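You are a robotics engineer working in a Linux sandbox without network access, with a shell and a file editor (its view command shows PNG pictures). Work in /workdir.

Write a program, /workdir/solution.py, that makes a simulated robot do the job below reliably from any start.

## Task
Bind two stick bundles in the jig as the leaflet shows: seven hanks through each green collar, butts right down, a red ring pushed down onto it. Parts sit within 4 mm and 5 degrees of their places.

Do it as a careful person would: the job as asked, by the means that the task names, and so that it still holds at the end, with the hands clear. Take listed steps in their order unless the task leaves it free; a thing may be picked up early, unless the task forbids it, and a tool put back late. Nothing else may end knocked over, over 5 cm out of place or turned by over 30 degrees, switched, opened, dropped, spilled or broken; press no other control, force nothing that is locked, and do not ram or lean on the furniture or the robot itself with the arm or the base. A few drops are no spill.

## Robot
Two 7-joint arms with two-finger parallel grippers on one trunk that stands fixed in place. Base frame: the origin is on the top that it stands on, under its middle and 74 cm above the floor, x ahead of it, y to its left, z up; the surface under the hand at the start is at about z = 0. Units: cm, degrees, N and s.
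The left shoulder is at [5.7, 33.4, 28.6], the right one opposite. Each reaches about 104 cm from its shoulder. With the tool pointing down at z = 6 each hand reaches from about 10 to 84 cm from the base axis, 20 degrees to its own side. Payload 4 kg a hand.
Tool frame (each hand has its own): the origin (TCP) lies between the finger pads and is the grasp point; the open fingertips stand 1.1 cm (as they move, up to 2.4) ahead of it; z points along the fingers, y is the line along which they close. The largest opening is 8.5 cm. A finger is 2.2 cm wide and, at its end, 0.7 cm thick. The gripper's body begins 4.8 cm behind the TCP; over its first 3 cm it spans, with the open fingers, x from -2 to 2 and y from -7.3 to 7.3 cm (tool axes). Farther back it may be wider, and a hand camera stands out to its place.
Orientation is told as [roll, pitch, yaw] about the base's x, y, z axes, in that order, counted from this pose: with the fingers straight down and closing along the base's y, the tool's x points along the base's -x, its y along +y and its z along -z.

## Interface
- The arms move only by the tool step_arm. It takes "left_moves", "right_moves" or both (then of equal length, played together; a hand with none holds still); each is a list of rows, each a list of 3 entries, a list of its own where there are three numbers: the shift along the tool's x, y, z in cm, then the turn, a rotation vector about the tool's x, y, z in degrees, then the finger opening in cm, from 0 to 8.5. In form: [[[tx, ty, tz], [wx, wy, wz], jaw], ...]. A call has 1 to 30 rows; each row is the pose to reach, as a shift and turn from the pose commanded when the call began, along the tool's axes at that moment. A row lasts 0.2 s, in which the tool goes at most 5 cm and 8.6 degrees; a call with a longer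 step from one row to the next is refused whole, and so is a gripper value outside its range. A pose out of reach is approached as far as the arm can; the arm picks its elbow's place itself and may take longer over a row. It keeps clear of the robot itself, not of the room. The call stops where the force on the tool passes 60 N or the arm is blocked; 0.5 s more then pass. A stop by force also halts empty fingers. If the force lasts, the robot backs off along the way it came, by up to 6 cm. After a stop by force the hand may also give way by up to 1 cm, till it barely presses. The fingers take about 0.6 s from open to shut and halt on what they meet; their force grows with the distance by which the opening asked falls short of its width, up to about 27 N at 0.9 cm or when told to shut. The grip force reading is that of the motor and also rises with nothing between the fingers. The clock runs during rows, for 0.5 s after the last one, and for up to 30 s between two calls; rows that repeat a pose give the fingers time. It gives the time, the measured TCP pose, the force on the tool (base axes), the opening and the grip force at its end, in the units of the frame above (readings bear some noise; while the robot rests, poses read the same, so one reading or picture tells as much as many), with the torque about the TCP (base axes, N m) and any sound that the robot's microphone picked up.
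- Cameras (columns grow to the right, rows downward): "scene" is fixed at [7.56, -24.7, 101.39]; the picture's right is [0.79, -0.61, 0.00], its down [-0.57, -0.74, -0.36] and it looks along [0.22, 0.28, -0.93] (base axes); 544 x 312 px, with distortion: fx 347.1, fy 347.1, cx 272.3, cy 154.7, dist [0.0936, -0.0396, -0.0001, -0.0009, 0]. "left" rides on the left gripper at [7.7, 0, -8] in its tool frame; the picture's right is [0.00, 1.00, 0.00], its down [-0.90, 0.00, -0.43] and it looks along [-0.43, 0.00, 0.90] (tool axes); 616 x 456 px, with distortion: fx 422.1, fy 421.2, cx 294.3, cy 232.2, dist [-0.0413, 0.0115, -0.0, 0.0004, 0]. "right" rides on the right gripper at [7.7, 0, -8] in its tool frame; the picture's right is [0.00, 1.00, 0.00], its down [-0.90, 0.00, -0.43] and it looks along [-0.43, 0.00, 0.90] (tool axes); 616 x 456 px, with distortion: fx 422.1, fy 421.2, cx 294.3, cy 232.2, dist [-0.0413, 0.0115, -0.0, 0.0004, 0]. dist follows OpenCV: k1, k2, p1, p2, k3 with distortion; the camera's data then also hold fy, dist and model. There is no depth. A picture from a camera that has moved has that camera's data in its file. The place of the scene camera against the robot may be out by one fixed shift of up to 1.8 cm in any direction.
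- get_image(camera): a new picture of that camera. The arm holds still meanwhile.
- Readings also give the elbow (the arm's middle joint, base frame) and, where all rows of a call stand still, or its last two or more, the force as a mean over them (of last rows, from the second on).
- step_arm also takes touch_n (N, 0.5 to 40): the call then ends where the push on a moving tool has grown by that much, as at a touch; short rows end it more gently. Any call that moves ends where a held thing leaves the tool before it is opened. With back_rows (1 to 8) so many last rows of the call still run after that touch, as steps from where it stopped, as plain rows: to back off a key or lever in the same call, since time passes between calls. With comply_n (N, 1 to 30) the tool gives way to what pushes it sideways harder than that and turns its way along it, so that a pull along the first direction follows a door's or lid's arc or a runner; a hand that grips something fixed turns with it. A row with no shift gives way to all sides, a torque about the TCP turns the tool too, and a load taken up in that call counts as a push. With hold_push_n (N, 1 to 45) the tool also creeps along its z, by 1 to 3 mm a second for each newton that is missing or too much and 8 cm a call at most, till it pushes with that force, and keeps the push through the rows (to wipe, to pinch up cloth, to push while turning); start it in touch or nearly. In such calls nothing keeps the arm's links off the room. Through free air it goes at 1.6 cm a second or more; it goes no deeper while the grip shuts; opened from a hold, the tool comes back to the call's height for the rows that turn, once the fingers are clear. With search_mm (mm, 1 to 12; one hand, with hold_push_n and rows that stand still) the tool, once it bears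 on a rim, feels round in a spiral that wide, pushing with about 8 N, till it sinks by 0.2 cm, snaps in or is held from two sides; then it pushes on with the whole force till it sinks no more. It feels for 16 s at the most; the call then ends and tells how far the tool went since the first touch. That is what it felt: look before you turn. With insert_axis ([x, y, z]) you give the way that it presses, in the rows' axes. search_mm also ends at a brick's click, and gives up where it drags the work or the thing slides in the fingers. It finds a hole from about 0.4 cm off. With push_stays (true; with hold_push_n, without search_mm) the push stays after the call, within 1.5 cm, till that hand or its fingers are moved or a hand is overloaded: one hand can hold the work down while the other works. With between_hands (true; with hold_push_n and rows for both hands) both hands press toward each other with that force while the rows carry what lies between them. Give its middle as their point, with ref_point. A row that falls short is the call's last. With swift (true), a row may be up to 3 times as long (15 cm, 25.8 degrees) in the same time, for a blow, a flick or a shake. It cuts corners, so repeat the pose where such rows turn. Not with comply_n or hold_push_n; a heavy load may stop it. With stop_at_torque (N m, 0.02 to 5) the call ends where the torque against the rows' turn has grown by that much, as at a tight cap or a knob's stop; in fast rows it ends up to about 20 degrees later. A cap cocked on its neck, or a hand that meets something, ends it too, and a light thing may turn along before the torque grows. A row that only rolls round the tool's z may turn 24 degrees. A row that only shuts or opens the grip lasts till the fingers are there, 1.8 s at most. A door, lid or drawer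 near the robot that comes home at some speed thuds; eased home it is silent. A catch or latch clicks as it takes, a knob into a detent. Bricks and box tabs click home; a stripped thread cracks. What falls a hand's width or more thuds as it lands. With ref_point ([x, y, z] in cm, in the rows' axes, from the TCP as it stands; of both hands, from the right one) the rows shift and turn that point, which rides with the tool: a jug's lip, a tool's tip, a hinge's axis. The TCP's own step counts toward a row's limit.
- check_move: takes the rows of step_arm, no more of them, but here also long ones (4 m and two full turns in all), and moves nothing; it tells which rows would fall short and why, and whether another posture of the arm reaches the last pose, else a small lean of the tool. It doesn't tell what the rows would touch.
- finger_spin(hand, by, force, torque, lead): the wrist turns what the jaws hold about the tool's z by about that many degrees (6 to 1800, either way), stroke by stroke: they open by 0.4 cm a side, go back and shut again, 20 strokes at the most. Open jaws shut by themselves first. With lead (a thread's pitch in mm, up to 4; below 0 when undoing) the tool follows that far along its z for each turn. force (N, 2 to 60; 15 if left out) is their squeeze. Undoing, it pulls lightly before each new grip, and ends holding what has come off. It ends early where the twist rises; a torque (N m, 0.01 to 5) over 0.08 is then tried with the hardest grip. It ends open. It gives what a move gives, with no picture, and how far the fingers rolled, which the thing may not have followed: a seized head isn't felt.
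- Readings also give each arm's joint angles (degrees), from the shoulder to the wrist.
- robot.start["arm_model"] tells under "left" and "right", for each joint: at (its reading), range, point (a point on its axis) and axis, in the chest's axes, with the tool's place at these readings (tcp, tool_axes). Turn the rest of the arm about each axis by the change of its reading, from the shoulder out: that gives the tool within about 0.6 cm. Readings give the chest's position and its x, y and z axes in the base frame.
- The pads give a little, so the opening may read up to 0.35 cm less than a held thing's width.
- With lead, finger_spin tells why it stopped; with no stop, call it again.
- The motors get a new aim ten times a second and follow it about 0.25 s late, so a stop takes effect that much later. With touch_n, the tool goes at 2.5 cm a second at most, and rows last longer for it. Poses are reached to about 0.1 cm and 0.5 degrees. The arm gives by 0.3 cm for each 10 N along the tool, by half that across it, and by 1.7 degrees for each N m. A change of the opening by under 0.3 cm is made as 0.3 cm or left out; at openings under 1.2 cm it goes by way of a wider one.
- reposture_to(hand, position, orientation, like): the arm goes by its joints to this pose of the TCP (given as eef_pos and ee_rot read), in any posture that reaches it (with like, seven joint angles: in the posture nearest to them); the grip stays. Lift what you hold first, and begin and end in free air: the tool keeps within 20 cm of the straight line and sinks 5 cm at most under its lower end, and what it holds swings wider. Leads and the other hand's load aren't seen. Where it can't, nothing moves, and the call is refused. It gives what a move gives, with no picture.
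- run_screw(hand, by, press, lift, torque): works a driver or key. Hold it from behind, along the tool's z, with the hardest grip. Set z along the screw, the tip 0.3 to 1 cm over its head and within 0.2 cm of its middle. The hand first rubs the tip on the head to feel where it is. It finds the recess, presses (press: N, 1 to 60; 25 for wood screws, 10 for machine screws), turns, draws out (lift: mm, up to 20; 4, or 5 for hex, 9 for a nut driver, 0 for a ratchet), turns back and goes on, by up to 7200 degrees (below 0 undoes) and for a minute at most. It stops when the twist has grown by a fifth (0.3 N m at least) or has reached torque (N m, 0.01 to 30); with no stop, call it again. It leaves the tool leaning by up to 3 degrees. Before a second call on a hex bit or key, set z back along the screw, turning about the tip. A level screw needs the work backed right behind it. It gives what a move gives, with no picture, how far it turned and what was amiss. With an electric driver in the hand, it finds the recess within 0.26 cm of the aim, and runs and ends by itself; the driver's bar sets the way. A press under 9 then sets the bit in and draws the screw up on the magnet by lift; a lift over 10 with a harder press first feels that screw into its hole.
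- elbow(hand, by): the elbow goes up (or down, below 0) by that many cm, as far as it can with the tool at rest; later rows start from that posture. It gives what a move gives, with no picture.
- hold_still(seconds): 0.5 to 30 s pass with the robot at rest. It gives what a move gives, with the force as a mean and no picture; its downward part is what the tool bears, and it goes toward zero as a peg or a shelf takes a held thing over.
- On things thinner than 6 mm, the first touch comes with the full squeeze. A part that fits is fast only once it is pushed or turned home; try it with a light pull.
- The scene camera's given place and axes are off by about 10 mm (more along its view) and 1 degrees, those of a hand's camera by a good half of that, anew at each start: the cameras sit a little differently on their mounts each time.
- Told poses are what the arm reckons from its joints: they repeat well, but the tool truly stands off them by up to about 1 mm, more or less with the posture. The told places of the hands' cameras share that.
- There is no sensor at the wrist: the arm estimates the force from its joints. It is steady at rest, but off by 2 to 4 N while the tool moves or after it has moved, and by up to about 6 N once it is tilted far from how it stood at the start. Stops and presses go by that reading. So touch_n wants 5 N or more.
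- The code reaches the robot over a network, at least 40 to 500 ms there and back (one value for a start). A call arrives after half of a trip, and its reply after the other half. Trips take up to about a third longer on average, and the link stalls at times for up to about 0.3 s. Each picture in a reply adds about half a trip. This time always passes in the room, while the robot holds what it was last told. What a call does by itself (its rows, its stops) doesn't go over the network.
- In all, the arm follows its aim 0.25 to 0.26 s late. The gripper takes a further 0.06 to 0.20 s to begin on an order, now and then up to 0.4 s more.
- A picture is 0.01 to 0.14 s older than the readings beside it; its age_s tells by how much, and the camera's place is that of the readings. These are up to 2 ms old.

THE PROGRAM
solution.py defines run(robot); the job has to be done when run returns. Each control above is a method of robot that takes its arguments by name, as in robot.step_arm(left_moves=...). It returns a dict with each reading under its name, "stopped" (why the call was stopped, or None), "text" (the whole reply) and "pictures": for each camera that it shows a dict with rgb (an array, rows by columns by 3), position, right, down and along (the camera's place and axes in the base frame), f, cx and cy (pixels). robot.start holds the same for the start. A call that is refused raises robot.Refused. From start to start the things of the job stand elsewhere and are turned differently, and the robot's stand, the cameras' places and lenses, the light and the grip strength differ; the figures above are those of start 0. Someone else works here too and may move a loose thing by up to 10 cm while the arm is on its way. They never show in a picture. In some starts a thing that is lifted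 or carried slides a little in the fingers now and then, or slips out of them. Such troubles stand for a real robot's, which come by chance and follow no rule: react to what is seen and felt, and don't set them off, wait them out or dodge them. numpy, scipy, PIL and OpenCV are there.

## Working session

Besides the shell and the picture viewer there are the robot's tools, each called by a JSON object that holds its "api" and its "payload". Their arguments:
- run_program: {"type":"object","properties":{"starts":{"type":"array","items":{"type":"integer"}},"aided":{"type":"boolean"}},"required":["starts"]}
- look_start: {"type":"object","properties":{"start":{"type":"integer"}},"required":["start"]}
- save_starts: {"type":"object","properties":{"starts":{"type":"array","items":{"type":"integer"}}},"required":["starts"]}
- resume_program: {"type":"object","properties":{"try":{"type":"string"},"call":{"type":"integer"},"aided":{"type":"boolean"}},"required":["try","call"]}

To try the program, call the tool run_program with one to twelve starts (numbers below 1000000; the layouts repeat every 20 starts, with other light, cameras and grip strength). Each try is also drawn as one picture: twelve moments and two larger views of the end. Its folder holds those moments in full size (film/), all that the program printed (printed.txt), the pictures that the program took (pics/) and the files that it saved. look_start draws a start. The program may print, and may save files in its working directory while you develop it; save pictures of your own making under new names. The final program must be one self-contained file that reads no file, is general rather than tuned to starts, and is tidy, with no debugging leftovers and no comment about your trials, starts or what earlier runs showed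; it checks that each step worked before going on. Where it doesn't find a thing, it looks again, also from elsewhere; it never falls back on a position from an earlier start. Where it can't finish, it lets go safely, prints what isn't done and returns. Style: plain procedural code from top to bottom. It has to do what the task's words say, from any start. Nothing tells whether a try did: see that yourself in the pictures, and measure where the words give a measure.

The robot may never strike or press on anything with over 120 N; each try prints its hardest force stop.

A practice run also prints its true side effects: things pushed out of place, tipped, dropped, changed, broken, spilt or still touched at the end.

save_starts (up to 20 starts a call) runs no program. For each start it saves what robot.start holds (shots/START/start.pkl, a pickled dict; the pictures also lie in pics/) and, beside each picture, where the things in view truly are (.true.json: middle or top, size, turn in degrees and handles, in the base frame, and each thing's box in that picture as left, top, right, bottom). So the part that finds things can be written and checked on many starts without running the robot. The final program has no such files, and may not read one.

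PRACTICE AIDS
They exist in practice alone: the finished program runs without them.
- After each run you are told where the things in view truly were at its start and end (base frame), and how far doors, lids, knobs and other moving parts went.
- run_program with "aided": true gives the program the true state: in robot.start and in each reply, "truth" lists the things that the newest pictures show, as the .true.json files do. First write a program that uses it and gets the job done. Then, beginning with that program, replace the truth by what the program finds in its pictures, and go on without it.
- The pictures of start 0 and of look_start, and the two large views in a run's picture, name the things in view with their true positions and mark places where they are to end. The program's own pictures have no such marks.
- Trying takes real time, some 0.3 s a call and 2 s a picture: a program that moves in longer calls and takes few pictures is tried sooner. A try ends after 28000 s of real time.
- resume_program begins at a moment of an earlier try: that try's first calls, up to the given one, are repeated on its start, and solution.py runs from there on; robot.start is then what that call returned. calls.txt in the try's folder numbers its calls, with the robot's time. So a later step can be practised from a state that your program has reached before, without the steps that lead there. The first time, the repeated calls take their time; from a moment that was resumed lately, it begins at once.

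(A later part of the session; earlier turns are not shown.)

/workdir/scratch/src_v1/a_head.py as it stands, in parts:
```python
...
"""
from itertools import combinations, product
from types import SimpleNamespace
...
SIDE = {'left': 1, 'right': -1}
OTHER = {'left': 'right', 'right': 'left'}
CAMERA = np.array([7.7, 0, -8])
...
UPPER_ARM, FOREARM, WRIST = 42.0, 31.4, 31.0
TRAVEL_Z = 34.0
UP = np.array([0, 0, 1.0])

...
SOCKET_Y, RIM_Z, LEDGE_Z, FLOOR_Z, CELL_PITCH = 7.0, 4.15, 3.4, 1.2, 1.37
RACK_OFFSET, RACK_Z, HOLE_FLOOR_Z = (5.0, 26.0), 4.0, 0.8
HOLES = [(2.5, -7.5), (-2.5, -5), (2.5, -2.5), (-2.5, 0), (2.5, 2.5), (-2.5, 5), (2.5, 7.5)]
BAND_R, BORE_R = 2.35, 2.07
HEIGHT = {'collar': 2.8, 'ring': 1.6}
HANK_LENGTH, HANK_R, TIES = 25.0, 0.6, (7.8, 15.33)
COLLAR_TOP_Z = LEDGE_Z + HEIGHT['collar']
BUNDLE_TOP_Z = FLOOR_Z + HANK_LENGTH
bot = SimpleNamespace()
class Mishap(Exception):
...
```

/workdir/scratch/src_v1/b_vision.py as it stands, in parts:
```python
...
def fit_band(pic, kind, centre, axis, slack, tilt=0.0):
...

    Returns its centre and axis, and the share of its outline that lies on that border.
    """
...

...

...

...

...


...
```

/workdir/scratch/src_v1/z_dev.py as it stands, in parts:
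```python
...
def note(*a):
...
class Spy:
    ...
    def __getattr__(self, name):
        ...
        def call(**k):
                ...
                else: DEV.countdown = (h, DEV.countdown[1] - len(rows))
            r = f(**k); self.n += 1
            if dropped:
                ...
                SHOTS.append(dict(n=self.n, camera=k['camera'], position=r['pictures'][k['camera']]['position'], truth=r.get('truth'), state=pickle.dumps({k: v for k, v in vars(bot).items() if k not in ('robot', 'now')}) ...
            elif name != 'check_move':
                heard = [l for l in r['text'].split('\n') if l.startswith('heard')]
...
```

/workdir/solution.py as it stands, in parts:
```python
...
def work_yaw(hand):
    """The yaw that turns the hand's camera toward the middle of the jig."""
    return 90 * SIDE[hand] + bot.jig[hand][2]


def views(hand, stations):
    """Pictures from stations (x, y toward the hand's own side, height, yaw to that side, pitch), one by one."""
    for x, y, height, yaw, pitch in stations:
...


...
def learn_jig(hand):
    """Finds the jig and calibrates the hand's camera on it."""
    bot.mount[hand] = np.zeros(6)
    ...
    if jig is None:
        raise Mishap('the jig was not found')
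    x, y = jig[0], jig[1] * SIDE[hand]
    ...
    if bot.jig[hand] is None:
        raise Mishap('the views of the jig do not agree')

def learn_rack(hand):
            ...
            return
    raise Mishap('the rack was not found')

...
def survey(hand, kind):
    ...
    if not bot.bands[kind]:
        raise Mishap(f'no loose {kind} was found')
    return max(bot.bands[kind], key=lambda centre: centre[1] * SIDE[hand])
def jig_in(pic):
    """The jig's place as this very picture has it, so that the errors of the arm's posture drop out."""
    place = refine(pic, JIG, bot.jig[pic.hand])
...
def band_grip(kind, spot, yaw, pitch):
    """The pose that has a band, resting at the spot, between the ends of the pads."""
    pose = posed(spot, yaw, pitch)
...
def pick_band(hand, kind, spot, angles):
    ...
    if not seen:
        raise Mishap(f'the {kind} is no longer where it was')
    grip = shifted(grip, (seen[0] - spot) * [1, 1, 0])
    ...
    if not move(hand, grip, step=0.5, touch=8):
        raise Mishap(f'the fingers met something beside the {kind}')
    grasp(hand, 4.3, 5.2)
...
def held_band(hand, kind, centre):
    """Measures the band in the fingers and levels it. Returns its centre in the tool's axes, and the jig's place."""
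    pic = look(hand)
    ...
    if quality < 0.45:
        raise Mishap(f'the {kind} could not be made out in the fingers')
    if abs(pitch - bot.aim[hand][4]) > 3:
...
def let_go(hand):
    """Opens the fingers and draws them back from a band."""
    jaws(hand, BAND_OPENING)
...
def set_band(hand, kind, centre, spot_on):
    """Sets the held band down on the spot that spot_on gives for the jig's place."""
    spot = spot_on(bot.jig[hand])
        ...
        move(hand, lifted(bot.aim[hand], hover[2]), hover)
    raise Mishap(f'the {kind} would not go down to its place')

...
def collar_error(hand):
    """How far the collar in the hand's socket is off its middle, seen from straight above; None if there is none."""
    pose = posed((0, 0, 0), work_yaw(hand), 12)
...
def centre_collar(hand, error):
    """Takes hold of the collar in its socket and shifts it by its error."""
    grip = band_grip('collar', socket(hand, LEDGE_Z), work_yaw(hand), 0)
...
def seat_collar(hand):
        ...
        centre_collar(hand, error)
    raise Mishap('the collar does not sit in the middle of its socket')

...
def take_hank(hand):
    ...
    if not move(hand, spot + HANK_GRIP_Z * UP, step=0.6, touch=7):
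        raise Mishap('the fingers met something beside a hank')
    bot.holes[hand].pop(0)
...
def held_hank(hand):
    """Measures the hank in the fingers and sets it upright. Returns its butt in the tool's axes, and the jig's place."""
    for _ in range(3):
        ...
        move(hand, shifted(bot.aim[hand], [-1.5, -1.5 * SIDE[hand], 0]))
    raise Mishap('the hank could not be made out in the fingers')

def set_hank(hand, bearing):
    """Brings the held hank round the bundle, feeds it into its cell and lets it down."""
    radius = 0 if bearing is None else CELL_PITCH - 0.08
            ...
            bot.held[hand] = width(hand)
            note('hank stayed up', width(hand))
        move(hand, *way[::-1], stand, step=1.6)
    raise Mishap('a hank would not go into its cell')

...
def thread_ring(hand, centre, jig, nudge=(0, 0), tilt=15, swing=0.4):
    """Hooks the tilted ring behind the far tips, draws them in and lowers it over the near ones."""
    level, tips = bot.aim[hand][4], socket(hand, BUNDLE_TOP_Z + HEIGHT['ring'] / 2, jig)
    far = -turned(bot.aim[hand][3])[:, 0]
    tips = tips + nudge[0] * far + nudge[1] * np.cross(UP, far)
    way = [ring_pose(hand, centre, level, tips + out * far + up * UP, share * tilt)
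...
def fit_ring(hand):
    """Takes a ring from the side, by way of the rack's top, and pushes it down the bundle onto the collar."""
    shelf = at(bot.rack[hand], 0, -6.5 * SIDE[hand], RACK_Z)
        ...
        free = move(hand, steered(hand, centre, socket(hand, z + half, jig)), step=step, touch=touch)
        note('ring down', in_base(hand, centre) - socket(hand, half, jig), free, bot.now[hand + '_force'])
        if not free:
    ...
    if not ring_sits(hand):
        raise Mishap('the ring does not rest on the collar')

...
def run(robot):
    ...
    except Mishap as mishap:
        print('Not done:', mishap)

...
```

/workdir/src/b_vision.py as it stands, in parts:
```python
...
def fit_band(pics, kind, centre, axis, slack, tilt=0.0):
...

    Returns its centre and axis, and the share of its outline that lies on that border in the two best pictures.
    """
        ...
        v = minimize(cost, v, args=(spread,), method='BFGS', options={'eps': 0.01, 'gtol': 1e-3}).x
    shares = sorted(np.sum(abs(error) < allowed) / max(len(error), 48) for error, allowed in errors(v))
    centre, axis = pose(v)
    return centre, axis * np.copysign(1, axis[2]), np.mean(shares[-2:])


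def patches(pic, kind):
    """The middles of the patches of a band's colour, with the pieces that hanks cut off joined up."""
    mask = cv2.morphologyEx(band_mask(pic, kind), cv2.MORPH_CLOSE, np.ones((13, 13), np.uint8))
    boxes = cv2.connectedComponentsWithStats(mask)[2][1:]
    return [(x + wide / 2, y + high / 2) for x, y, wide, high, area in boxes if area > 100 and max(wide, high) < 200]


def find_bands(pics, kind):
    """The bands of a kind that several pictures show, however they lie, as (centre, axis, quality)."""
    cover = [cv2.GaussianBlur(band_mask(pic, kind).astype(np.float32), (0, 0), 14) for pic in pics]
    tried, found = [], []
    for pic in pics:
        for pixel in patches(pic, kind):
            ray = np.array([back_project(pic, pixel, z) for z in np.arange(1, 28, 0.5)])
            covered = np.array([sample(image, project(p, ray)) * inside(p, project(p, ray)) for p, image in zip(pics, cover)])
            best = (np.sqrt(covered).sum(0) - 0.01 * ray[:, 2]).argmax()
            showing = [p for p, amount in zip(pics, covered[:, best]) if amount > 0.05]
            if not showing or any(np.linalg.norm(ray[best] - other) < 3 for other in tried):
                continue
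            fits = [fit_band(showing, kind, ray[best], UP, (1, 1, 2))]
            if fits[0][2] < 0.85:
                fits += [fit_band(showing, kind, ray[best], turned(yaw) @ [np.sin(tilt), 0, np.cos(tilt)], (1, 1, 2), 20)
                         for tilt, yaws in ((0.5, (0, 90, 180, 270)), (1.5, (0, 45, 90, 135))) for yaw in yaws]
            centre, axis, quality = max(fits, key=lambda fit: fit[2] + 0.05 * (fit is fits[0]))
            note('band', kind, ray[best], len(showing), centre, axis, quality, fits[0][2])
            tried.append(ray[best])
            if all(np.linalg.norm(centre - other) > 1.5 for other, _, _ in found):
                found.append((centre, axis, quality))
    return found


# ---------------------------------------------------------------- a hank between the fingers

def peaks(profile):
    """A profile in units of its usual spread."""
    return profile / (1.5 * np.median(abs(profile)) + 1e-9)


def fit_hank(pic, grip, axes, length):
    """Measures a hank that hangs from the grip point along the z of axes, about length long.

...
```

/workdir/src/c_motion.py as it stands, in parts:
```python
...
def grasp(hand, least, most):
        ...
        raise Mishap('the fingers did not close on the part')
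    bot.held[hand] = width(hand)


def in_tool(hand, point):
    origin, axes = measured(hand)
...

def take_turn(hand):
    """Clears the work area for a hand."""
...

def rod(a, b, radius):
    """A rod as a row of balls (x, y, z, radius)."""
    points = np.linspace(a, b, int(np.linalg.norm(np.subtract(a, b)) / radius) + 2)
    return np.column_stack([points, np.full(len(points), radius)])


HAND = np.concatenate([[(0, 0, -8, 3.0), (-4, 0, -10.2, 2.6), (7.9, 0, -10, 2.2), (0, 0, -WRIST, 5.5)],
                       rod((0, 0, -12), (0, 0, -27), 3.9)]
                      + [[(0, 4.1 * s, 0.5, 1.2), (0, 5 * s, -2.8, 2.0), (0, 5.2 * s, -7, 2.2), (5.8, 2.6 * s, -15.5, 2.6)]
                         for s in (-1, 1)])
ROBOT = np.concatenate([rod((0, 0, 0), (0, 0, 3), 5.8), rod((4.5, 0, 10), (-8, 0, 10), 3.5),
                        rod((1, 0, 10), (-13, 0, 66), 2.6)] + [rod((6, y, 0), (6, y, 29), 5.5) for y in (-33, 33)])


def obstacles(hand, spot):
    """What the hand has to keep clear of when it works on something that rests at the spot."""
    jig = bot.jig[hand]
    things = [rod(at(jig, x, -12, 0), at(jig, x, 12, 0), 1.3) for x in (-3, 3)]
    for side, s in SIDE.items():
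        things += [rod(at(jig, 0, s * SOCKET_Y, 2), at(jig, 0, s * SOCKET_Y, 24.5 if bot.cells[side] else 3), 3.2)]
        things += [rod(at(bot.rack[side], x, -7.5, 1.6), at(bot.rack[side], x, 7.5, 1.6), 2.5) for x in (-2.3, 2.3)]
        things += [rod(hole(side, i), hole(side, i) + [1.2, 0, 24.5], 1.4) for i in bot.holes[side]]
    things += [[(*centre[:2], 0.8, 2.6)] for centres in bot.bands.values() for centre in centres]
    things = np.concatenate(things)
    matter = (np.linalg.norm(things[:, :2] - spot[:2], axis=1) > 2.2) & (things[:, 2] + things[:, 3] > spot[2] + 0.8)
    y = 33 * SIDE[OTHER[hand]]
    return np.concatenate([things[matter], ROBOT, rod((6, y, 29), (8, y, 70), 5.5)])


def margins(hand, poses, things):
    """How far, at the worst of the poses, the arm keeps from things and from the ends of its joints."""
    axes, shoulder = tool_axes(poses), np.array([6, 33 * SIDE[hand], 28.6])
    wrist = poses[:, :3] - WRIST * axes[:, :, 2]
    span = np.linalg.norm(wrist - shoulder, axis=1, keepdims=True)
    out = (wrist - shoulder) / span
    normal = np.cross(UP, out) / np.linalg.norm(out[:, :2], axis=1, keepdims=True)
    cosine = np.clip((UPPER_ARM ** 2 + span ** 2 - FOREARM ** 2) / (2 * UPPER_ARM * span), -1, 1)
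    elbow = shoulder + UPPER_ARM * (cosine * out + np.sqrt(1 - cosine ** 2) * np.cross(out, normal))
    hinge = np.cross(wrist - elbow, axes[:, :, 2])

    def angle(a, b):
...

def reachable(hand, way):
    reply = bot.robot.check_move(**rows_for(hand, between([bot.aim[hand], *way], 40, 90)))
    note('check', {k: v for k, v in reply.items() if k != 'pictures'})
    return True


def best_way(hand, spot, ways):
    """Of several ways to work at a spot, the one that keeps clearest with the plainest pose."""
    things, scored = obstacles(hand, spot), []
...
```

```bash
cd /workdir; python3 - <<'E'
s=open('src/b_vision.py').read()
s=s.replace("Returns its centre and axis, and the share of its outline that lies on that border in the two best pictures.","Returns its centre and axis, and the share of its outline that lies on that border.")
s=s.replace("""    shares = sorted(np.sum(abs(error) < allowed) / max(len(error), 48) for error, allowed in errors(v))
    centre, axis = pose(v)
    return centre, axis * np.copysign(1, axis[2]), np.mean(shares[-2:])
""","""    centre, axis = pose(v)
    return (centre, axis * np.copysign(1, axis[2]),
            np.mean([np.sum(abs(error) < allowed) / max(len(error), 48) for error, allowed in errors(v)]))
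""")
a=s.index('def patches'); b=s.index('# ---------------------------------------------------------------- a hank between')
s=s[:a]+'''def patches(pic, kind):
    """The middle pixels of the patches that have a band's colour and about its size."""
    mask = cv2.morphologyEx(band_mask(pic, kind), cv2.MORPH_CLOSE, np.ones((11, 11), np.uint8))
    for x, y, wide, high, area in cv2.connectedComponentsWithStats(mask)[2][1:]:
        pixel = (x + wide / 2, y + high / 2)
        scale = pic.shot['f'] / np.linalg.norm(back_project(pic, pixel, 1) - pic.origin)
        if area > 2 * scale ** 2 and 3.5 < max(wide, high) / scale < 14:
            yield pixel


def band_pose(pics, kind, near):
    """The centre, axis and quality of the band that several pictures show near a point, level or not."""
    def fit(axis, tilt):
        centre, axis, _ = fit_band(pics, kind, near, axis, (1, 1, 2), tilt)
        shares = sorted(fit_band([pic], kind, centre, axis, (0.1, 0.1, 0))[2] for pic in pics)
        return centre, axis, np.mean(shares[-2:])

    level = fit(UP, 0)
    if level[2] > 0.85:
        return level
    tilted = max((fit(turned(yaw) @ [np.sin(tilt), 0, np.cos(tilt)], 20)
                  for tilt, yaws in ((0.5, (0, 120, 240)), (1.5, (0, 60, 120))) for yaw in yaws), key=lambda band: band[2])
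    note('level', level, 'tilted', tilted)
    return tilted if tilted[2] > level[2] + 0.1 and tilted[1][2] < 0.985 else level


def find_bands(pics, kind):
    """The bands of a kind over the table that at least two of the pictures show, as (centre, axis, quality)."""
    cover = [cv2.GaussianBlur(band_mask(pic, kind).astype(np.float32), (0, 0), 14) for pic in pics]
    sightings, found = [], []
    for pic in pics:
        for pixel in patches(pic, kind):
            ray = np.array([back_project(pic, pixel, z) for z in np.arange(1, 28, 0.5)])
            covered = np.array([sample(image, project(other, ray)) * inside(other, project(other, ray))
                                for other, image in zip(pics, cover)])
            best = np.sqrt(covered).sum(0).argmax()
            sightings.append((ray[best], [other for other, amount in zip(pics, covered[:, best]) if amount > 0.05]))
    for near, showing in sorted(sightings, key=lambda sighting: -len(sighting[1])):
        if len(showing) > 1 and near[0] > TABLE_EDGE_X and all(np.linalg.norm(near - band[0]) > 3.5 for band in found):
            found.append(band_pose(showing, kind, near))
            note('band', kind, near, len(showing), *found[-1])
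    return [band for band in found if band[0][2] > 0]


'''+s[b:]
open('src/b_vision.py','w').write(s)

s=open('src/ba_stray.py').read()
s+='''

def find_hank(pics, spot):
    """The fallen hank that the pictures show best round a spot: its middle, direction and quality, or None."""
    runs = [fit_run(pics, *line) for line in straight_runs(straw_cloud(pics, spot))]
    note('runs', *[f'{np.round(m, 1)} {np.round(d, 2)} {q:.2f}' for m, d, q in runs if q > 0.15])
    return max((run for run in runs if run[2] > 0.2 and -2 < run[0][2] - abs(run[1][2]) * HANK_LENGTH / 2 < 9),
               key=lambda run: run[2], default=None)
'''
open('src/ba_stray.py','w').write(s)

s=open('src/a_head.py').read()
s=s.replace("TRAVEL_Z = 34.0\n","TRAVEL_Z, TABLE_EDGE_X = 34.0, -9.0\n")
open('src/a_head.py','w').write(s)

s=open('src/c_motion.py').read()
s=s.replace("""    bot.held[hand] = width(hand)


def in_tool""","""    bot.held[hand], bot.origin[hand] = width(hand), bot.aim[hand]


def in_tool""")
s=s.replace("def take_turn(hand):","""def reachable(hand, way):
    reply = bot.robot.check_move(**rows_for(hand, between([bot.aim[hand], *way], 40, 100)))
    if 'every row is in reach' not in reply['text']:
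        note('CHECK', hand, way[-1], reply['text'][:300])
    return 'every row is in reach' in reply['text']


def take_turn(hand):""")
a=s.index('def rod(')
s=s[:a]+'''def rod(a, b, radius):
    """A rod as a row of balls (x, y, z, radius)."""
    points = np.linspace(a, b, int(np.linalg.norm(np.subtract(a, b)) / radius) + 2)
    return np.column_stack([points, np.full(len(points), radius)])


def hand_shape(opening):
    """The hand with its camera and its wrist as balls, in the tool's axes."""
    half = np.array([(0, 0.2 + opening / 2, 1.3 - opening / 9, 1.1), (0, 2.4 + 0.37 * opening, -2.8, 2.0),
                     (0, 4.4 + opening / 9, -6.7, 2.2), (5.8, 2.6, -15.5, 2.6)])
    return np.concatenate([half, half * [1, -1, 1, 1], rod((0, 0, -12), (0, 0, -27), 3.9),
                           [(0, 0, -8, 3.0), (-4, 0, -10.2, 2.6), (7.9, 0, -10, 2.2), (0, 0, -WRIST, 5.5)]])


ROBOT = np.concatenate([rod((0, 0, 0), (0, 0, 3), 5.8), rod((4.5, 0, 10), (-8, 0, 10), 3.5),
                        rod((1, 0, 10), (-13, 0, 66), 2.6)] + [rod((6, y, 0), (6, y, 29), 5.5) for y in (-33, 33)])


def standing_hanks():
    """The hanks in the racks and in the sockets, as balls."""
    things = [np.zeros((0, 4))]
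    for side in SIDE:
        things += [np.linspace([*hole(side, i) + 3 * UP, 0.8], [*hole(side, i) + [0.8, 0, 24.5], 1.5], 30)
                   for i in bot.holes[side]]
        things += [np.linspace([*cell(side, bot.jig[side], bearing) + 5 * UP, 0.8],
                               [*cell(side, bot.jig[side], bearing) + 26 * UP, 1.1], 30) for bearing in bot.cells[side]]
    return np.concatenate(things)


def obstacles(hand, spot, bare):
    """What the hand has to keep clear of when it works on something at the spot, which is bare for so far round."""
    jig = bot.jig[hand]
    things = [standing_hanks()] + [rod(at(jig, x, -12, 0), at(jig, x, 12, 0), 1.3) for x in (-3, 3)]
    for side in SIDE:
        things += [[(*socket(side, 1.5, jig), 3.4), (*socket(side, 4, jig), 2.7)]]
        things += [rod(at(bot.rack[side], x, -7.5, 1.6), at(bot.rack[side], x, 7.5, 1.6), 2.5) for x in (-2.3, 2.3)]
    things += [[(*centre - 0.5 * UP, 2.6)] for bands in bot.bands.values() for centre, _ in bands]
    things = np.concatenate(things)
    matter = (np.linalg.norm(things[:, :2] - spot[:2], axis=1) >= bare) & (things[:, 2] + things[:, 3] > spot[2] + 0.8)
    y = 33 * SIDE[OTHER[hand]]
    return np.concatenate([things[matter], ROBOT, rod((6, y, 29), (8, y, 70), 5.5)])


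def margins(hand, poses, shape, things):
    """How far, at the worst of the poses, the arm keeps from things, from the leaflet and from its joints' ends."""
    axes, shoulder = tool_axes(poses), np.array([6, 33 * SIDE[hand], 28.6])
    wrist = poses[:, :3] - WRIST * axes[:, :, 2]
    span = np.linalg.norm(wrist - shoulder, axis=1, keepdims=True)
    out = (wrist - shoulder) / span
    normal = np.cross(UP, out) / np.linalg.norm(out[:, :2], axis=1, keepdims=True)
    cosine = np.clip((UPPER_ARM ** 2 + span ** 2 - FOREARM ** 2) / (2 * UPPER_ARM * span), -1, 1)
    elbow = shoulder + UPPER_ARM * (cosine * out + np.sqrt(1 - cosine ** 2) * np.cross(out, normal))
    hinge = np.cross(wrist - elbow, axes[:, :, 2])

    def angle(a, b):
        return np.degrees(np.arctan2(np.linalg.norm(np.cross(a, b), axis=1), (a * b).sum(1)))

    bend = angle(wrist - elbow, axes[:, :, 2])
    joints = [span - 25, 70.5 - span, (bend - 10) / 4, (118 - bend) / 4, (130 - angle(hinge, normal)) / 4,
              np.maximum(165 - angle(hinge, -axes[:, :, 1]), 0) / 4]
    balls = np.concatenate([poses[:, None, :3] + shape[:, :3] @ axes.transpose(0, 2, 1),
                            np.linspace(wrist, elbow, 6, axis=1)[:, 1:]], 1).reshape(-1, 3)
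    radii = np.tile(np.r_[shape[:, 3], [5.0] * 5], len(poses))
    distance, nearest = KDTree(things[:, :3]).query(balls, 10)
    ahead = (balls - [*bot.jig[hand][:2], 0]) @ turned(bot.jig[hand][2])
    leaflet = np.maximum(0.87 * (10.5 - ahead[:, 0]) + 0.5 * ahead[:, 2], ahead[:, 2] - 28)
    return np.array([((distance - things[nearest, 3]).min(1) - radii).min(), (leaflet - radii).min(),
                     *map(np.min, joints)])


def routes(hand, goal):
    """Ways to a pose: up to a low or a high level, across directly or by the front of the jig, and down."""
    front = posed(at(bot.jig[hand], -5, SIDE[hand] * SOCKET_Y, 0), 90 * SIDE[hand], goal[4])
    return [[lifted(bot.aim[hand], z), *[lifted(pose, z) for pose in via], lifted(goal, z), goal]
            for z, via in ((13, []), (TRAVEL_Z, []), (TRAVEL_Z, [front]))]


def options(hand, ways, spot, bare, opening, dislike=0.0):
    """The clear ones among a hand's ways to work at a spot, as (cost, hand, way)."""
    things, shape, clear = obstacles(hand, spot, bare), hand_shape(opening), []
    for way in ways:
        gaps = margins(hand, between([bot.aim[hand], *way], 3, 12), shape, things)
        yaw, pitch, roll = way[-1][3:]
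        plainness = np.hypot(pitch, roll) / 30 + abs(yaw - 90 * SIDE[hand]) / 100 + way[-2][2] / 50 + len(way) / 4
        failures = sum(np.linalg.norm((way[-1] - pose) * [1, 1, 1, 0.05, 0.1, 0.1]) < 2 for pose in bot.failed)
        if gaps.min() > -0.3:
            clear.append(((np.maximum(2.5 - gaps, 0) ** 2).sum() + plainness + 3 * failures + dislike, hand, way))
    return clear


def best_way(choices):
    """The hand and the way of the cheapest option that is in the arm's reach."""
    for cost, hand, way in sorted(choices, key=lambda choice: choice[0])[:15]:
        note('way', hand, len(choices), len(way), way[-2][2], way[-1], cost)
        if reachable(hand, way):
            return hand, way
    raise NoWay('there is no clear way to the part')
'''
open('src/c_motion.py','w').write(s)
s=open('src/a_head.py').read()
s+='''

class NoWay(Mishap):
    """A part can't be found or reached as things stand."""
'''
open('src/a_head.py','w').write(s)
E
cat > src/d_job.py <<'E'


# ---------------------------------------------------------------- getting to know the bench

def socket(side, z, jig=None):
    return at(bot.jig[side] if jig is None else jig, 0, SIDE[side] * SOCKET_Y, z)


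def around(side, jig, bearing, radius):
    """A spot round a socket; bearing 90 is toward the middle of the jig, 180 toward the robot."""
    turn = np.radians(bearing)
    return at(jig, radius * np.cos(turn), SIDE[side] * (SOCKET_Y - radius * np.sin(turn)), 0)


def cell(side, jig, bearing):
    """The spot of a hank in its bundle; the centre one has no bearing."""
    return socket(side, 0, jig) if bearing is None else around(side, jig, bearing, CELL_PITCH - 0.08)


def hole(side, index):
    x, y = HOLES[index]
    return at(bot.rack[side], x, SIDE[side] * y, HOLE_FLOOR_Z)


def work_yaw(hand):
    """The yaw that turns the hand's camera toward the middle of the jig."""
    return 90 * SIDE[hand] + bot.jig[hand][2]


def views(hand, stations):
    """Pictures from stations (x, y toward the hand's own side, height, yaw to that side, pitch), one by one."""
    take_turn(hand)
    if bot.jaw[hand] < 8.5:
        jaws(hand, 8.5)
    for x, y, height, yaw, pitch in stations:
        goal = view((x, y * SIDE[hand]), height, yaw * SIDE[hand], pitch)
        way = [lifted(bot.aim[hand], TRAVEL_Z), lifted(goal, TRAVEL_Z), goal]
        if reachable(hand, way):
            move(hand, *way)
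            yield look(hand)


OVERVIEW = [(27, 2, 55, 90, 25), (27, 30, 55, 90, 25), (16, 14, 52, 120, 15), (14, -8, 55, 90, 25), (38, 10, 52, 90, 15)]
OUTSKIRTS = [(45, 24, 52, 90, 15), (40, 44, 52, 90, 10), (24, 48, 55, 90, 10), (18, 30, 52, 150, 10)]


def learn_jig(hand):
    """Finds the jig and calibrates the hand's camera on it."""
    bot.mount[hand] = np.zeros(6)
    jig = next((place for place in map(find_jig, views(hand, OVERVIEW + OUTSKIRTS)) if place is not None), None)
    if jig is None:
        raise Mishap('the jig was not found')
    x, y = jig[0], jig[1] * SIDE[hand]
    pics = list(views(hand, [(x, y + 2, 42, 20, 20), (x + 10, y + 2, 41, 90, 18), (x - 8, y + 2, 41, 90, 18),
                             (x, y + 5, 41, 170, 5), (x, y + 9, 40, 90, 0), (x, y + 5, 22, 90, 0)]))
    bot.jig[hand] = calibrate(hand, pics, jig)
    if bot.jig[hand] is None:
        raise Mishap('the views of the jig do not agree')


def learn_rack(hand):
    near = at(bot.jig[hand], RACK_OFFSET[0], SIDE[hand] * RACK_OFFSET[1], 0) + [0, 0, bot.jig[hand][2]]
    x, y = near[0], near[1] * SIDE[hand]
    for pic in views(hand, [(x - 2, y - 2, 43, 90, 10), (x - 6, y, 48, 90, 20), (x + 5, y - 4, 48, 90, 15)]):
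        bot.rack[hand] = find_rack(pic, near)
        if bot.rack[hand] is not None:
            return
    raise Mishap('the rack was not found')


def jig_in(pic):
    """The jig's place as this very picture has it, so that the errors of the arm's posture drop out."""
    place = refine(pic, JIG, bot.jig[pic.hand])
    return bot.jig[pic.hand] if place is None else place


def apart(a, b):
    """The level distance of two points."""
    return np.linalg.norm(a[:2] - b[:2])


def loose_bands(pics, kind):
    """The bands of a kind that are not yet fitted, as (centre, axis). One round a bundle is half hidden."""
    return [(centre, axis) for centre, axis, quality in find_bands(pics, kind)
            if quality > (0.3 if min(apart(centre, socket(side, 0)) for side in SIDE) < 3 else 0.6)
            and all(apart(centre, socket(side, 0)) > 3 for side in SIDE if (kind, side) in bot.done)]


def survey(side, kind):
    """Looks over the bench for the loose bands; returns the one of a kind that is handiest for a side."""
    pics = []
    for hand, stations in product((side, OTHER[side]), (OVERVIEW, OUTSKIRTS)):
        pics += views(hand, stations)
        bot.bands = {name: loose_bands(pics, name) for name in HEIGHT}
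        if bot.bands[kind]:
            take_turn(side)
            return max(bot.bands[kind], key=lambda band: band[0][1] * SIDE[side] + 100 * (
                min(apart(band[0], socket(side, 0)), apart(band[0], shelf(side))) < 3.5))
    raise NoWay(f'no loose {kind} was found')


# ---------------------------------------------------------------- handling bands

YAWS = np.arange(-60, 301, 15)
PITCHES = (0, -15, 15, -30, 30, -45, 45)
BAND_OPENING = 7.0


def shelf(side):
    """A spot on the rack's top from which a ring can be taken from the side."""
    return at(bot.rack[side], 0, -6.5 * SIDE[side], RACK_Z)


def band_grip(kind, spot, yaw, pitch):
    """The pose that has a band, resting at the spot, between the ends of the pads."""
    pose = posed(spot, yaw, pitch)
    clear = 1.3 if kind == 'collar' else 0.45
    rise = clear + 0.9 * np.cos(np.radians(pitch)) + 1.1 * abs(np.sin(np.radians(pitch)))
    return shifted(pose, rise * UP - 1.2 * tool_axes(pose)[:, 2])


def way_to_band(hand, kind, spot, angles, height):
    """The best way to a band's spot at one of the (yaw, pitch), with a last stop at a height above it."""
    grips = [band_grip(kind, spot, *pair) for pair in angles]
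    ways = [[*way, grip] for grip in grips
            for way in routes(hand, shifted(grip, (height - 5) * UP - 5 * tool_axes(grip)[:, 2]))]
    return best_way(options(hand, ways, spot, 2.2, BAND_OPENING))[1]


def level_pitch(axis):
    """The pitch that levels a band whose axis is given in the tool's axes."""
    return -np.degrees(np.arctan(axis[0] / axis[2]))


def pick_band(hand, kind, band, angles):
    """Takes a band. Returns its centre and its axis in the tool's axes."""
    centre, axis = band
    spot = centre - UP * (axis[2] * HEIGHT[kind] / 2 + np.hypot(*axis[:2]) * BAND_R)
    for floor in (0, RACK_Z):
        if abs(spot[2] - floor) < 0.8:
            centre, spot = centre + UP * (floor - spot[2]), spot + UP * (floor - spot[2])
    *way, grip = way_to_band(hand, kind, spot, angles, 9)
    jaws(hand, BAND_OPENING)
    move(hand, *way)
    seen, _, quality = fit_band([look(hand)], kind, centre, axis, (1, 1, 0))
    note('pick', kind, centre, axis, seen - centre, quality)
    if quality < (0.3 if spot[2] > 5 else 0.5):
        raise Mishap(f'the {kind} is no longer where it was')
    grip = shifted(grip, seen - centre)
    bot.failed.append(grip)
    move(hand, shifted(grip, 3.5 * UP - 4 * (spot[2] > 5) * tool_axes(grip)[:, 2]))
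    if not move(hand, grip, step=0.5, touch=8):
        if bot.aim[hand][2] > grip[2] + 0.6:
            raise Mishap(f'the fingers met something beside the {kind}')
        move(hand, shifted(bot.aim[hand], 0.2 * UP))
    grasp(hand, 4.3, 5.2)
    bot.failed.pop()
    bot.bands[kind] = [other for other in bot.bands[kind] if apart(other[0], centre) > 2]
    return in_tool(hand, seen), axis @ measured(hand)[1]


def held_band(hand, kind, centre):
    """Measures the band in the fingers and levels it. Returns its centre in the tool's axes, and the jig's place."""
    pic = look(hand)
    seen, axis, quality = fit_band([pic], kind, in_base(hand, centre), UP, (0.5, 0.5, 0.5), 8)
    centre, jig, pitch = in_tool(hand, seen), jig_in(pic), level_pitch(axis @ measured(hand)[1])
    note('held', kind, centre, pitch - bot.aim[hand][4], quality)
    if quality < 0.45:
        raise Mishap(f'the {kind} could not be made out in the fingers')
    if abs(pitch - bot.aim[hand][4]) > 3:
        move(hand, [*bot.aim[hand][:4], pitch])
    return centre, jig


def let_go(hand):
    """Opens the fingers and draws them back from a band."""
    jaws(hand, BAND_OPENING)
    move(hand, shifted(bot.aim[hand], 2 * UP - 5 * tool_axes(bot.aim[hand])[:, 2]))


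def set_band(hand, kind, centre, spot_on):
    """Sets the held band down on the spot that spot_on gives for the jig's place."""
    angles = product(SIDE[hand] * YAWS, [bot.aim[hand][4]])
    move(hand, *way_to_band(hand, kind, spot_on(bot.jig[hand]), angles, 11)[:-1])
    for _ in range(3):
        hover = bot.aim[hand]
        centre, jig = held_band(hand, kind, centre)
        rest = spot_on(jig) + UP * HEIGHT[kind] / 2
        move(hand, steered(hand, centre, rest + 3.0 * UP))
        move(hand, steered(hand, centre, rest + 1.4 * UP), step=0.5, touch=6)
        move(hand, steered(hand, centre, rest - 0.6 * UP), step=0.12, touch=6)
        note('set', kind, in_base(hand, centre) - rest, bot.now['stopped'] is not None)
        if in_base(hand, centre)[2] < rest[2] + 0.4:
            let_go(hand)
            return
        move(hand, lifted(bot.aim[hand], hover[2]), hover)
    raise Mishap(f'the {kind} would not go down to its place')


def lay_flat(hand, kind, band):
    """Takes a band that is tilted or awkward to reach, and lays it flat on a free spot before the jig."""
    take_turn(hand)
    axis = band[1]
    heading = np.degrees(np.arctan2(axis[1], axis[0]))
    yaws = SIDE[hand] * YAWS if axis[2] == 1 else yaws_along(hand, heading)
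    angles = [(yaw, pitch) for yaw, pitch in product(yaws, PITCHES)
              if abs(level_pitch(axis @ tool_axes(posed(UP, yaw, pitch)))) < 50]
    centre, axis = pick_band(hand, kind, band, angles)
    move(hand, shifted(bot.aim[hand], 8 * UP))
    taken = [other for bands in bot.bands.values() for other, _ in bands]
    spot = max((at(bot.jig[hand], -9.5, y, 0) for y in (0, 4, -4, 8, -8, 12, -12)),
               key=lambda spot: min([10, apart(spot, ROBOT[0]) - 6] + [apart(spot, other) for other in taken]))
    move(hand, *way_to_band(hand, kind, spot, product(SIDE[hand] * YAWS, [level_pitch(axis)]), 9)[:-1])
    move(hand, steered(hand, centre, spot + 4.5 * UP))
    move(hand, steered(hand, centre, spot), step=0.2, touch=6)
    let_go(hand)


def yaws_along(hand, heading):
    """The yaws within the hand's range at which its fingers close across a heading."""
    return [yaw for yaw in heading + 180 * np.arange(-3, 4) if YAWS[0] <= yaw * SIDE[hand] <= YAWS[-1]]


def bring_band(side, kind, band, spot_on):
    """Brings a loose band to a spot; one that lies badly is laid flat first, by whichever hand can."""
    if band[1][2] == 1:
        with suppress(NoWay):
            centre, _ = pick_band(side, kind, band, product(SIDE[side] * YAWS, PITCHES))
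    if bot.held[side]:
        return set_band(side, kind, centre, spot_on)
    try:
        lay_flat(side, kind, band)
    except NoWay:
        put_back(side)
        lay_flat(OTHER[side], kind, band)
    raise Mishap(f'the {kind} had to be laid flat first')


def put_back(hand):
    """Sets what the hand holds down where it was taken from, and lets go."""
    if bot.held[hand]:
        origin = bot.origin[hand]
        front = at(bot.jig[hand], -7.5, SIDE[hand] * 12, TRAVEL_Z)
        move(hand, lifted(bot.aim[hand], TRAVEL_Z), front, lifted(origin, TRAVEL_Z), step=3)
        move(hand, lifted(origin, origin[2] + 5))
        move(hand, origin, step=0.3, touch=6)
        jaws(hand, width(hand) + 2)
        move(hand, shifted(bot.aim[hand], 2 * UP - 5 * tool_axes(bot.aim[hand])[:, 2]))


# ---------------------------------------------------------------- step 1: the collars

def collar_error(hand):
    """How far the collar in the hand's socket is off its middle, seen from straight above; None if there is none."""
    pose = posed((0, 0, 0), work_yaw(hand), 12)
    pose = shifted(pose, socket(hand, 33) - tool_axes(pose) @ CAMERA)
    move(hand, lifted(bot.aim[hand], TRAVEL_Z), lifted(pose, TRAVEL_Z), pose)
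    pic = look(hand)
    middle = socket(hand, LEDGE_Z + HEIGHT['collar'] / 2, jig_in(pic))
    centre, _, quality = fit_band([pic], 'collar', middle, UP, (0.5, 0.5, 0))
    note('collar', centre - middle, quality)
    return centre - middle if quality > 0.45 else None


def centre_collar(hand, error):
    """Takes hold of the collar in its socket and shifts it by its error."""
    grip = band_grip('collar', socket(hand, LEDGE_Z), work_yaw(hand), 0)
    along = tool_axes(grip)[:, 0]
    jaws(hand, BAND_OPENING)
    move(hand, shifted(grip, 12 * UP), shifted(grip, 3 * UP))
    move(hand, grip, step=0.5, touch=8)
    grasp(hand, 4.3, 5.2)
    start = measured(hand)[0]
    move(hand, shifted(grip, 0.5 * UP))
    move(hand, steered(hand, np.zeros(3), start - along * (error @ along)), step=0.1, touch=6)
    let_go(hand)


def seat_collar(side):
    band = survey(side, 'collar')
    if np.linalg.norm(band[0] - socket(side, LEDGE_Z + HEIGHT['collar'] / 2)) > 0.6 or band[1][2] < 1:
        bring_band(side, 'collar', band, lambda jig: socket(side, LEDGE_Z, jig))
    for allowed in (0.12, 0.15, 0.25):
        error = collar_error(side)
        if error is None:
            break
        if np.linalg.norm(error) < allowed:
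            return
        centre_collar(side, error)
    raise Mishap('the collar does not sit in the middle of its socket')


# ---------------------------------------------------------------- steps 2 and 3: the hanks

CELLS = (None, 30, 330, 90, 270, 150, 210)
HANK_GRIP_Z, CARRY_Z, RELEASE_Z = 25.2, 33.0, BUNDLE_TOP_Z + 2.6
HANK_OPENING = 3.0


def take_hank(hand):
    """Draws the nearest hank from the hand's rack."""
    spot = hole(hand, bot.holes[hand][0]) * [1, 1, 0]
    for turn in (90, 0) if bot.shaken else (0,):
        jaws(hand, 4.2)
        move(hand, lifted(bot.aim[hand], 30), posed(spot + 30 * UP, work_yaw(hand) + turn * SIDE[hand]))
        if not move(hand, spot + HANK_GRIP_Z * UP, step=0.6, touch=7):
            bot.shaken = True
            raise Mishap('the fingers met something beside a hank')
        if turn:
            jaws(hand, 1.4)
    bot.holes[hand].pop(0)
    bot.strays[hand].append(spot)
    grasp(hand, 0.7, 1.5)
    move(hand, spot + CARRY_Z * UP, step=2)
    move(hand, at(bot.jig[hand], -7.5, SIDE[hand] * 15, CARRY_Z), stand(hand, hand), step=3)


def stand(hand, side):
    """The pose in which a hand holds a hank before a socket."""
    return posed(around(side, bot.jig[hand], 180, 7.5) + CARRY_Z * UP, work_yaw(hand))


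def held_hank(hand):
    """Measures the hank in the fingers and sets it upright. Returns its butt in the tool's axes, and the jig's place."""
    for _ in range(3):
        pic = look(hand)
        butt, down, clarity = fit_hank(pic, *measured(hand), HANK_GRIP_Z - HOLE_FLOOR_Z)
        if clarity > 3:
            butt, pitch = in_tool(hand, butt), level_pitch(down @ measured(hand)[1])
            if abs(pitch - bot.aim[hand][4]) > 1:
                move(hand, [*bot.aim[hand][:4], pitch])
            return butt, jig_in(pic)
        move(hand, shifted(bot.aim[hand], [-1.5, -1.5 * SIDE[hand], 0]))
    raise Mishap('the hank could not be made out in the fingers')


def set_hank(hand, side, bearing):
    """Brings the held hank round the bundle, feeds it into its cell and lets it down."""
    last = 180 if bearing is None else bearing
    for nudge in ((0, 0), (0, 0), (0, 0.15), (0, -0.15), (0.15, 0), (-0.15, 0)):
        start = bot.aim[hand]
        butt, jig = held_hank(hand)
        target = cell(side, jig, bearing) + [*nudge, 0]
        spots = [around(side, jig, b, 4.8) for b in np.linspace(180, last, abs(last - 180) // 30 + 1)]
        way = [steered(hand, butt, spot + (COLLAR_TOP_Z + 2.4) * UP) for spot in spots + [target]]
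        move(hand, *way, step=1.6)
        low = steered(hand, butt, target)
        low[2] = RELEASE_Z + 1.1 * abs(np.sin(np.radians(low[4])))
        entered = move(hand, low, step=0.16, touch=6)
        note('hank in', hand, bearing, butt, in_base(hand, butt) - target, entered, bot.now[hand + '_force'])
        if entered:
            jaws(hand, 2.2)
            if jaws(hand, 0) < 0.3:
                move(hand, lifted(bot.aim[hand], 31))
                return
            bot.held[hand] = width(hand)
            note('hank stayed up', width(hand))
        move(hand, *way[::-1], start, step=1.6)
    raise Mishap('a hank would not go into its cell')


def search_hank(spot):
    """Looks for a fallen hank, first round a spot. Returns its top and the direction to its butt."""
    def look_round(place, offsets):
        hand = 'left' if place[1] > 0 else 'right'
        x, y = np.clip(place[0], 24, 42), abs(place[1])
        for pic in views(hand, [(x + dx, y + dy, 50, 90, 18) for dx, dy in offsets]):
            blank_out(pic, standing_hanks())
            yield pic

    for place in (spot, (24, 20), (24, -20), (42, 35), (42, -35)):
        pics = list(look_round(place, ((0, 0), (10, 8), (-10, 8), (-10, -12), (10, -12))))
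        found = find_hank(pics, np.array(place))
        if found is None or found[2] < 0.8:
            place = place if found is None else found[0]
            pics += look_round(place, ((-8, -2), (0, 15), (15, 0), (0, -17)))
            found = find_hank(pics, np.array(place))
        if found is not None and found[2] > 0.3:
            bot.bands = {kind: loose_bands(pics, kind) for kind in HEIGHT}
            park(pics[-1].hand)
            return hank_ends(pics, *found[:2])
    raise NoWay('a fallen hank was not found')


def approach(hand, way, opening):
    """Follows a way to a fallen hank, feeling for the last of it, and shuts the fingers on it."""
    take_turn(hand)
    jaws(hand, opening)
    bot.failed.append(way[-1])
    move(hand, *way[:-1])
    if not move(hand, way[-1], step=0.4, touch=7):
        if np.linalg.norm((bot.aim[hand] - way[-1])[:3]) > 0.6:
            raise Mishap('the fingers met something beside a fallen hank')
        move(hand, shifted(bot.aim[hand], -0.15 * tool_axes(way[-1])[:, 2]))
    grasp(hand, 0.7, 1.5)
    bot.failed.pop()


def take_by_top(side, top, down):
    """Takes a hank that stands or leans by its top end. Returns the hand."""
    choices = []
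    for hand in SIDE:
        grips = [pointing(top + 0.5 * down, yaw, down) for yaw in SIDE[hand] * YAWS]
        ways = [[*way, grip] for grip in grips for way in routes(hand, shifted(grip, -5 * down))]
        choices += options(hand, ways, top - 3 * UP, 0, HANK_OPENING, 4 * (hand != side))
    hand, way = best_way(choices)
    approach(hand, way, HANK_OPENING)
    move(hand, lifted(bot.aim[hand], BUNDLE_TOP_Z + 1.5 - HANK_LENGTH * down[2]), step=2)
    return hand


def take_by_shaft(side, top, down):
    """Takes a lying hank across its shaft and hands its top end to the other hand. Returns that hand."""
    choices = []
    for hand, length in product(SIDE, (12.5, 10, 15, 17.5, 20, 22)):
        spot, ways = top + length * down, []
        spot[2] = max(spot[2], HANK_R)
        for yaw, lean in product(yaws_along(hand, np.degrees(np.arctan2(down[1], down[0]))), (0, -15, 15)):
            pose = posed(spot, yaw, np.degrees(np.arctan(down[2] / (down @ turned(yaw))[0])) * -1 + lean)
            ahead = tool_axes(pose)[:, 2]
            grip = lifted(shifted(pose, -1.5 * ahead), 0.2 - 2.4 * ahead[2] + 1.1 * np.hypot(*ahead[:2]))
            ways += [[*way, grip] for way in routes(hand, shifted(grip, -5 * ahead))]
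        choices += options(hand, ways, spot - HANK_R * UP, 0, HANK_OPENING, abs(length - 12) / 8 + 4 * (hand == side))
    hand, way = best_way(choices)
    approach(hand, way, HANK_OPENING)
    top, down = in_tool(hand, top) * [1, 0, 1], down @ measured(hand)[1] * [1, 0, 1]
    move(hand, shifted(bot.aim[hand], 6 * UP), step=1.5)
    return hand_over(hand, top, down)


def hand_over(giver, top, down):
    """Holds a hank (top and direction in the giver's axes) aslant, so that the other hand can take its top end."""
    taker, slant = OTHER[giver], np.degrees(np.arctan2(down[0], down[2]))
    meeting, along = np.array([28, 0, 47.0]), np.array([0, SIDE[giver], -1]) / np.sqrt(2)
    pose = posed(meeting, 90 * SIDE[giver], -45 - slant) if slant < 0 else posed(meeting, 270 * SIDE[giver], 45 - slant)
    pose = shifted(pose, -tool_axes(pose) @ top)
    high = lifted(bot.aim[giver], 42)
    move(giver, high, [meeting[0], *high[1:3]], [*pose[:2], 44, *pose[3:]], pose, step=3)
    grip = pointing(in_base(giver, top) + 0.3 * along, 180 * SIDE[taker], along)
    jaws(taker, 6.5)
    move(taker, shifted(grip, -14 * along), shifted(grip, -5 * along))
    try:
        if not move(taker, grip, step=0.5, touch=7):
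            raise Mishap('the fingers met the hank as it was handed over')
        grasp(taker, 0.7, 1.5)
    except Mishap:
        move(taker, shifted(grip, -14 * along))
        park(taker)
        raise
    jaws(giver, 4)
    move(giver, shifted(pose, -9 * tool_axes(pose)[:, 2]))
    take_turn(taker)
    return taker


def fetch_hank(side):
    """Finds and takes a hank that has fallen, and brings it before a socket. Returns the hand that holds it."""
    top, down = search_hank(bot.strays[side][-1])
    note('EVENT found', top, down)
    bot.strays[side][-1] = top + down * HANK_LENGTH / 2
    if down[2] < -0.64:
        with suppress(NoWay):
            hand = take_by_top(side, top, down)
    if not any(bot.held.values()):
        hand = take_by_shaft(side, top, down)
    empty = min(set(range(len(HOLES))) - set(bot.holes[hand]), default=0)
    bot.origin[hand] = posed(hole(hand, empty) * [1, 1, 0] + HANK_GRIP_Z * UP, work_yaw(hand))
    before = stand(hand, hand)
    move(hand, [*before[:2], bot.aim[hand][2]], lifted(before, bot.aim[hand][2]), before, step=3)
    move(hand, stand(hand, side), step=3)
    return hand


def add_hank(side):
    """Adds a hank to a bundle: a fallen one if it can be had, else the next from the rack."""
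    hand = side
    if bot.strays[side]:
        bot.shaken = True
        try:
            hand = fetch_hank(side)
        except NoWay:
            if not bot.holes[side]:
                raise
    if not bot.held[hand]:
        take_turn(side)
        take_hank(side)
    free = [bearing for bearing in CELLS if bearing not in bot.cells[side]]
    bearing = free[0] if hand == side or free[0] is None else free[-1]
    set_hank(hand, side, bearing)
    bot.strays[side].pop()
    bot.cells[side].append(bearing)


# ---------------------------------------------------------------- step 4: the rings

SIDE_PITCH = 62


def ring_pose(hand, centre, pitch, target):
    """The pose at a pitch that has the held ring's centre at the target."""
    pose = posed(target, bot.aim[hand][3], pitch)
    return shifted(pose, bot.aim[hand][:3] - measured(hand)[0] - tool_axes(pose) @ centre)


def thread_ring(hand, centre):
    """Hooks the tilted ring behind the far tips, draws them in and lowers it over the near ones.

    Returns its centre in the tool's axes, and the jig's place.
    """
    far, aside = -turned(bot.aim[hand][3]).T[:2]
    for swing, nudge in ((0.4, 0), (0.4, 0), (0.6, 0.2), (0.6, -0.2), (0.7, 0)):
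        centre, jig = held_band(hand, 'ring', centre)
        level, tips = bot.aim[hand][4], socket(hand, BUNDLE_TOP_Z + HEIGHT['ring'] / 2, jig) + nudge * aside
        way = [ring_pose(hand, centre, level - tilt, tips + out * swing * far + up * UP) for out, up, tilt in
               ((1, 1.2, 15), (1, 0, 15), (-1, -0.1, 15), (-1, -0.9, 15), (0, -1.8, 0), (0, -3, 0))]
        move(hand, way[0])
        free = move(hand, *way[1:], step=0.15, touch=6)
        note('thread', swing, nudge, free, in_base(hand, centre) - tips, bot.now[hand + '_force'])
        if free:
            return centre, jig
        move(hand, lifted(bot.aim[hand], way[0][2]), ring_pose(hand, centre, level, tips + 2.5 * UP))
    raise Mishap('the ring would not go over the bundle')


def ring_sits(hand):
    pic = look(hand)
    seat = socket(hand, COLLAR_TOP_Z + HEIGHT['ring'] / 2, jig_in(pic))
    centre, axis, quality = fit_band([pic], 'ring', seat, UP, (0.1, 0.1, 1), 2)
    note('ring', centre - seat, axis, quality)
    return quality > 0.3 and np.linalg.norm(centre - seat) < 0.5


def fit_ring(side):
    """Takes a ring from the side, by way of the rack's top, and pushes it down the bundle onto the collar."""
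    half = HEIGHT['ring'] / 2
    band = survey(side, 'ring')
    on_bundle = apart(band[0], socket(side, 0)) < 3.5 and band[0][2] > COLLAR_TOP_Z
    if not on_bundle and (apart(band[0], shelf(side)) > 2 or band[1][2] < 1):
        bring_band(side, 'ring', band, lambda jig: shelf(side))
        band = (shelf(side) + half * UP, UP)
    angles = [(work_yaw(side) - SIDE[side] * turn, SIDE_PITCH) for turn in (0, 10, 20, 30)]
    centre, _ = pick_band(side, 'ring', band, angles)
    bot.origin[side], jig = band_grip('ring', shelf(side), *angles[0]), bot.jig[side]
    if not on_bundle or apart(band[0], socket(side, 0)) > 0.5 or band[0][2] > BUNDLE_TOP_Z - 2:
        ways = [routes(side, band_grip('ring', socket(side, BUNDLE_TOP_Z + 1.5), *pair))[1]
                + [band_grip('ring', socket(side, COLLAR_TOP_Z), *pair)] for pair in angles]
        move(side, *best_way(options(side, ways, socket(side, COLLAR_TOP_Z), 2.2, BAND_OPENING))[1][:-1])
        centre, jig = thread_ring(side, centre)
    if move(side, steered(side, centre, socket(side, COLLAR_TOP_Z + half + 1, jig)), step=0.7, touch=12):
        move(side, steered(side, centre, socket(side, COLLAR_TOP_Z + half - 0.8, jig)), step=0.1, touch=10)
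    note('ring down', in_base(side, centre) - socket(side, half, jig), bot.now['stopped'] is not None)
    jaws(side, BAND_OPENING)
    move(side, shifted(bot.aim[side], UP * 0.5 - 9 * tool_axes(bot.aim[side])[:, 2]))
    if not ring_sits(side):
        raise Mishap('the ring does not rest on the collar')


# ---------------------------------------------------------------- the job

def clear_hands():
    """After a mishap: sets down what the hands hold and takes them aside."""
    for hand in sorted(SIDE, key=lambda hand: bot.held[hand]):
        for action in (put_back, park):
            with suppress(Mishap):
                action(hand)


def attempt(step, side, tries=8):
    for count in range(tries):
        try:
            take_turn(side)
            return step(side)
        except Mishap as mishap:
            note('MISHAP', step.__name__, side, mishap)
            if bot.strays[side] and not bot.held[bot.working]:
                bot.strays[side][-1] = bot.aim[bot.working][:3] if 'slipped' in str(mishap) else bot.strays[side][-1]
            clear_hands()
            if count == tries - 1:
                raise


def run(robot):
    bot.robot, bot.now, bot.working, bot.done = robot, robot.start, None, set()
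    bot.aim, bot.sent, bot.jaw, bot.origin, bot.mount, bot.jig, bot.rack = {}, {}, {}, {}, {}, {}, {}
    bot.held, bot.failed, bot.shaken = dict.fromkeys(SIDE, 0), [], False
    bot.holes = {side: list(range(len(HOLES))) for side in SIDE}
    bot.cells, bot.strays = {side: [] for side in SIDE}, {side: [] for side in SIDE}
    bot.bands = {kind: [] for kind in HEIGHT}
    for hand in SIDE:
        roll, pitch, yaw = bot.now[hand + '_ee_rot']
        bot.sent[hand], bot.jaw[hand] = measured(hand), 8.5
        bot.aim[hand] = posed(bot.sent[hand][0], yaw, pitch, roll)
        move(hand, lifted(bot.aim[hand], 44))
    try:
        for hand in SIDE:
            park(hand)
        for hand in SIDE:
            attempt(learn_jig, hand)
            attempt(learn_rack, hand)
        for side in ('right', 'left'):
            attempt(seat_collar, side)
            bot.done.add(('collar', side))
        for side in ('left', 'right'):
            attempt(add_hank, side)
        for side in ('right', 'left'):
            for _ in range(6):
                attempt(add_hank, side)
        for side in ('left', 'right'):
            attempt(fit_ring, side)
            bot.done.add(('ring', side))
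        park(bot.working)
        print('done')
    except Mishap as mishap:
        print('Not done:', mishap)
E
sed -i 's/^from itertools import combinations, product/from contextlib import suppress\nfrom itertools import combinations, product/' src/a_head.py
python3 - <<'E'
s=open('/workdir/src/z_dev.py').read()
s=s.replace("""            elif name != 'check_move':""","""            elif name == 'check_move': pass
            else:""")
s=s.replace("r = f(**k); self.n += 1","r = f(**k); self.n += 1")
open('/workdir/src/z_dev.py','w').write(s)
E
cat > src/zz_test.py <<'E'
DEV.drop = lambda hand, w: DEV.rng.choice([1, 2, 3, 4, 5, 6, 7, 8, 9, 10, 11, 12, 14, 16]) if w < 2 and not bot.shaken_now() and DEV.rng.random() < 0.35 else None
E
cat > src/zz_test.py <<'E'
def test_drop(hand, w):
    fresh = traceback.extract_stack()[-3].name == 'take_hank'
    return DEV.rng.choice([1, 2, 3, 4, 5, 6, 7, 8, 9, 10, 11, 12, 14, 16]) if fresh and DEV.rng.random() < 0.35 else None
DEV.drop = test_drop
E
./build.sh; ls src; head -5 runs/015_start108/calls.txt; grep -c . runs/015_start108/calls.txt; grep -c check runs/015_start108/calls.txt
```

```text
a_head.py
b_vision.py
ba_stray.py
c_motion.py
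d_job.py
z_dev.py
zz_test.py
1 1.1 s step_arm
2 2.9 s step_arm
3 3.9 s step_arm
4 7.0 s reposture_to
5 8.1 s step_arm
477
12
```

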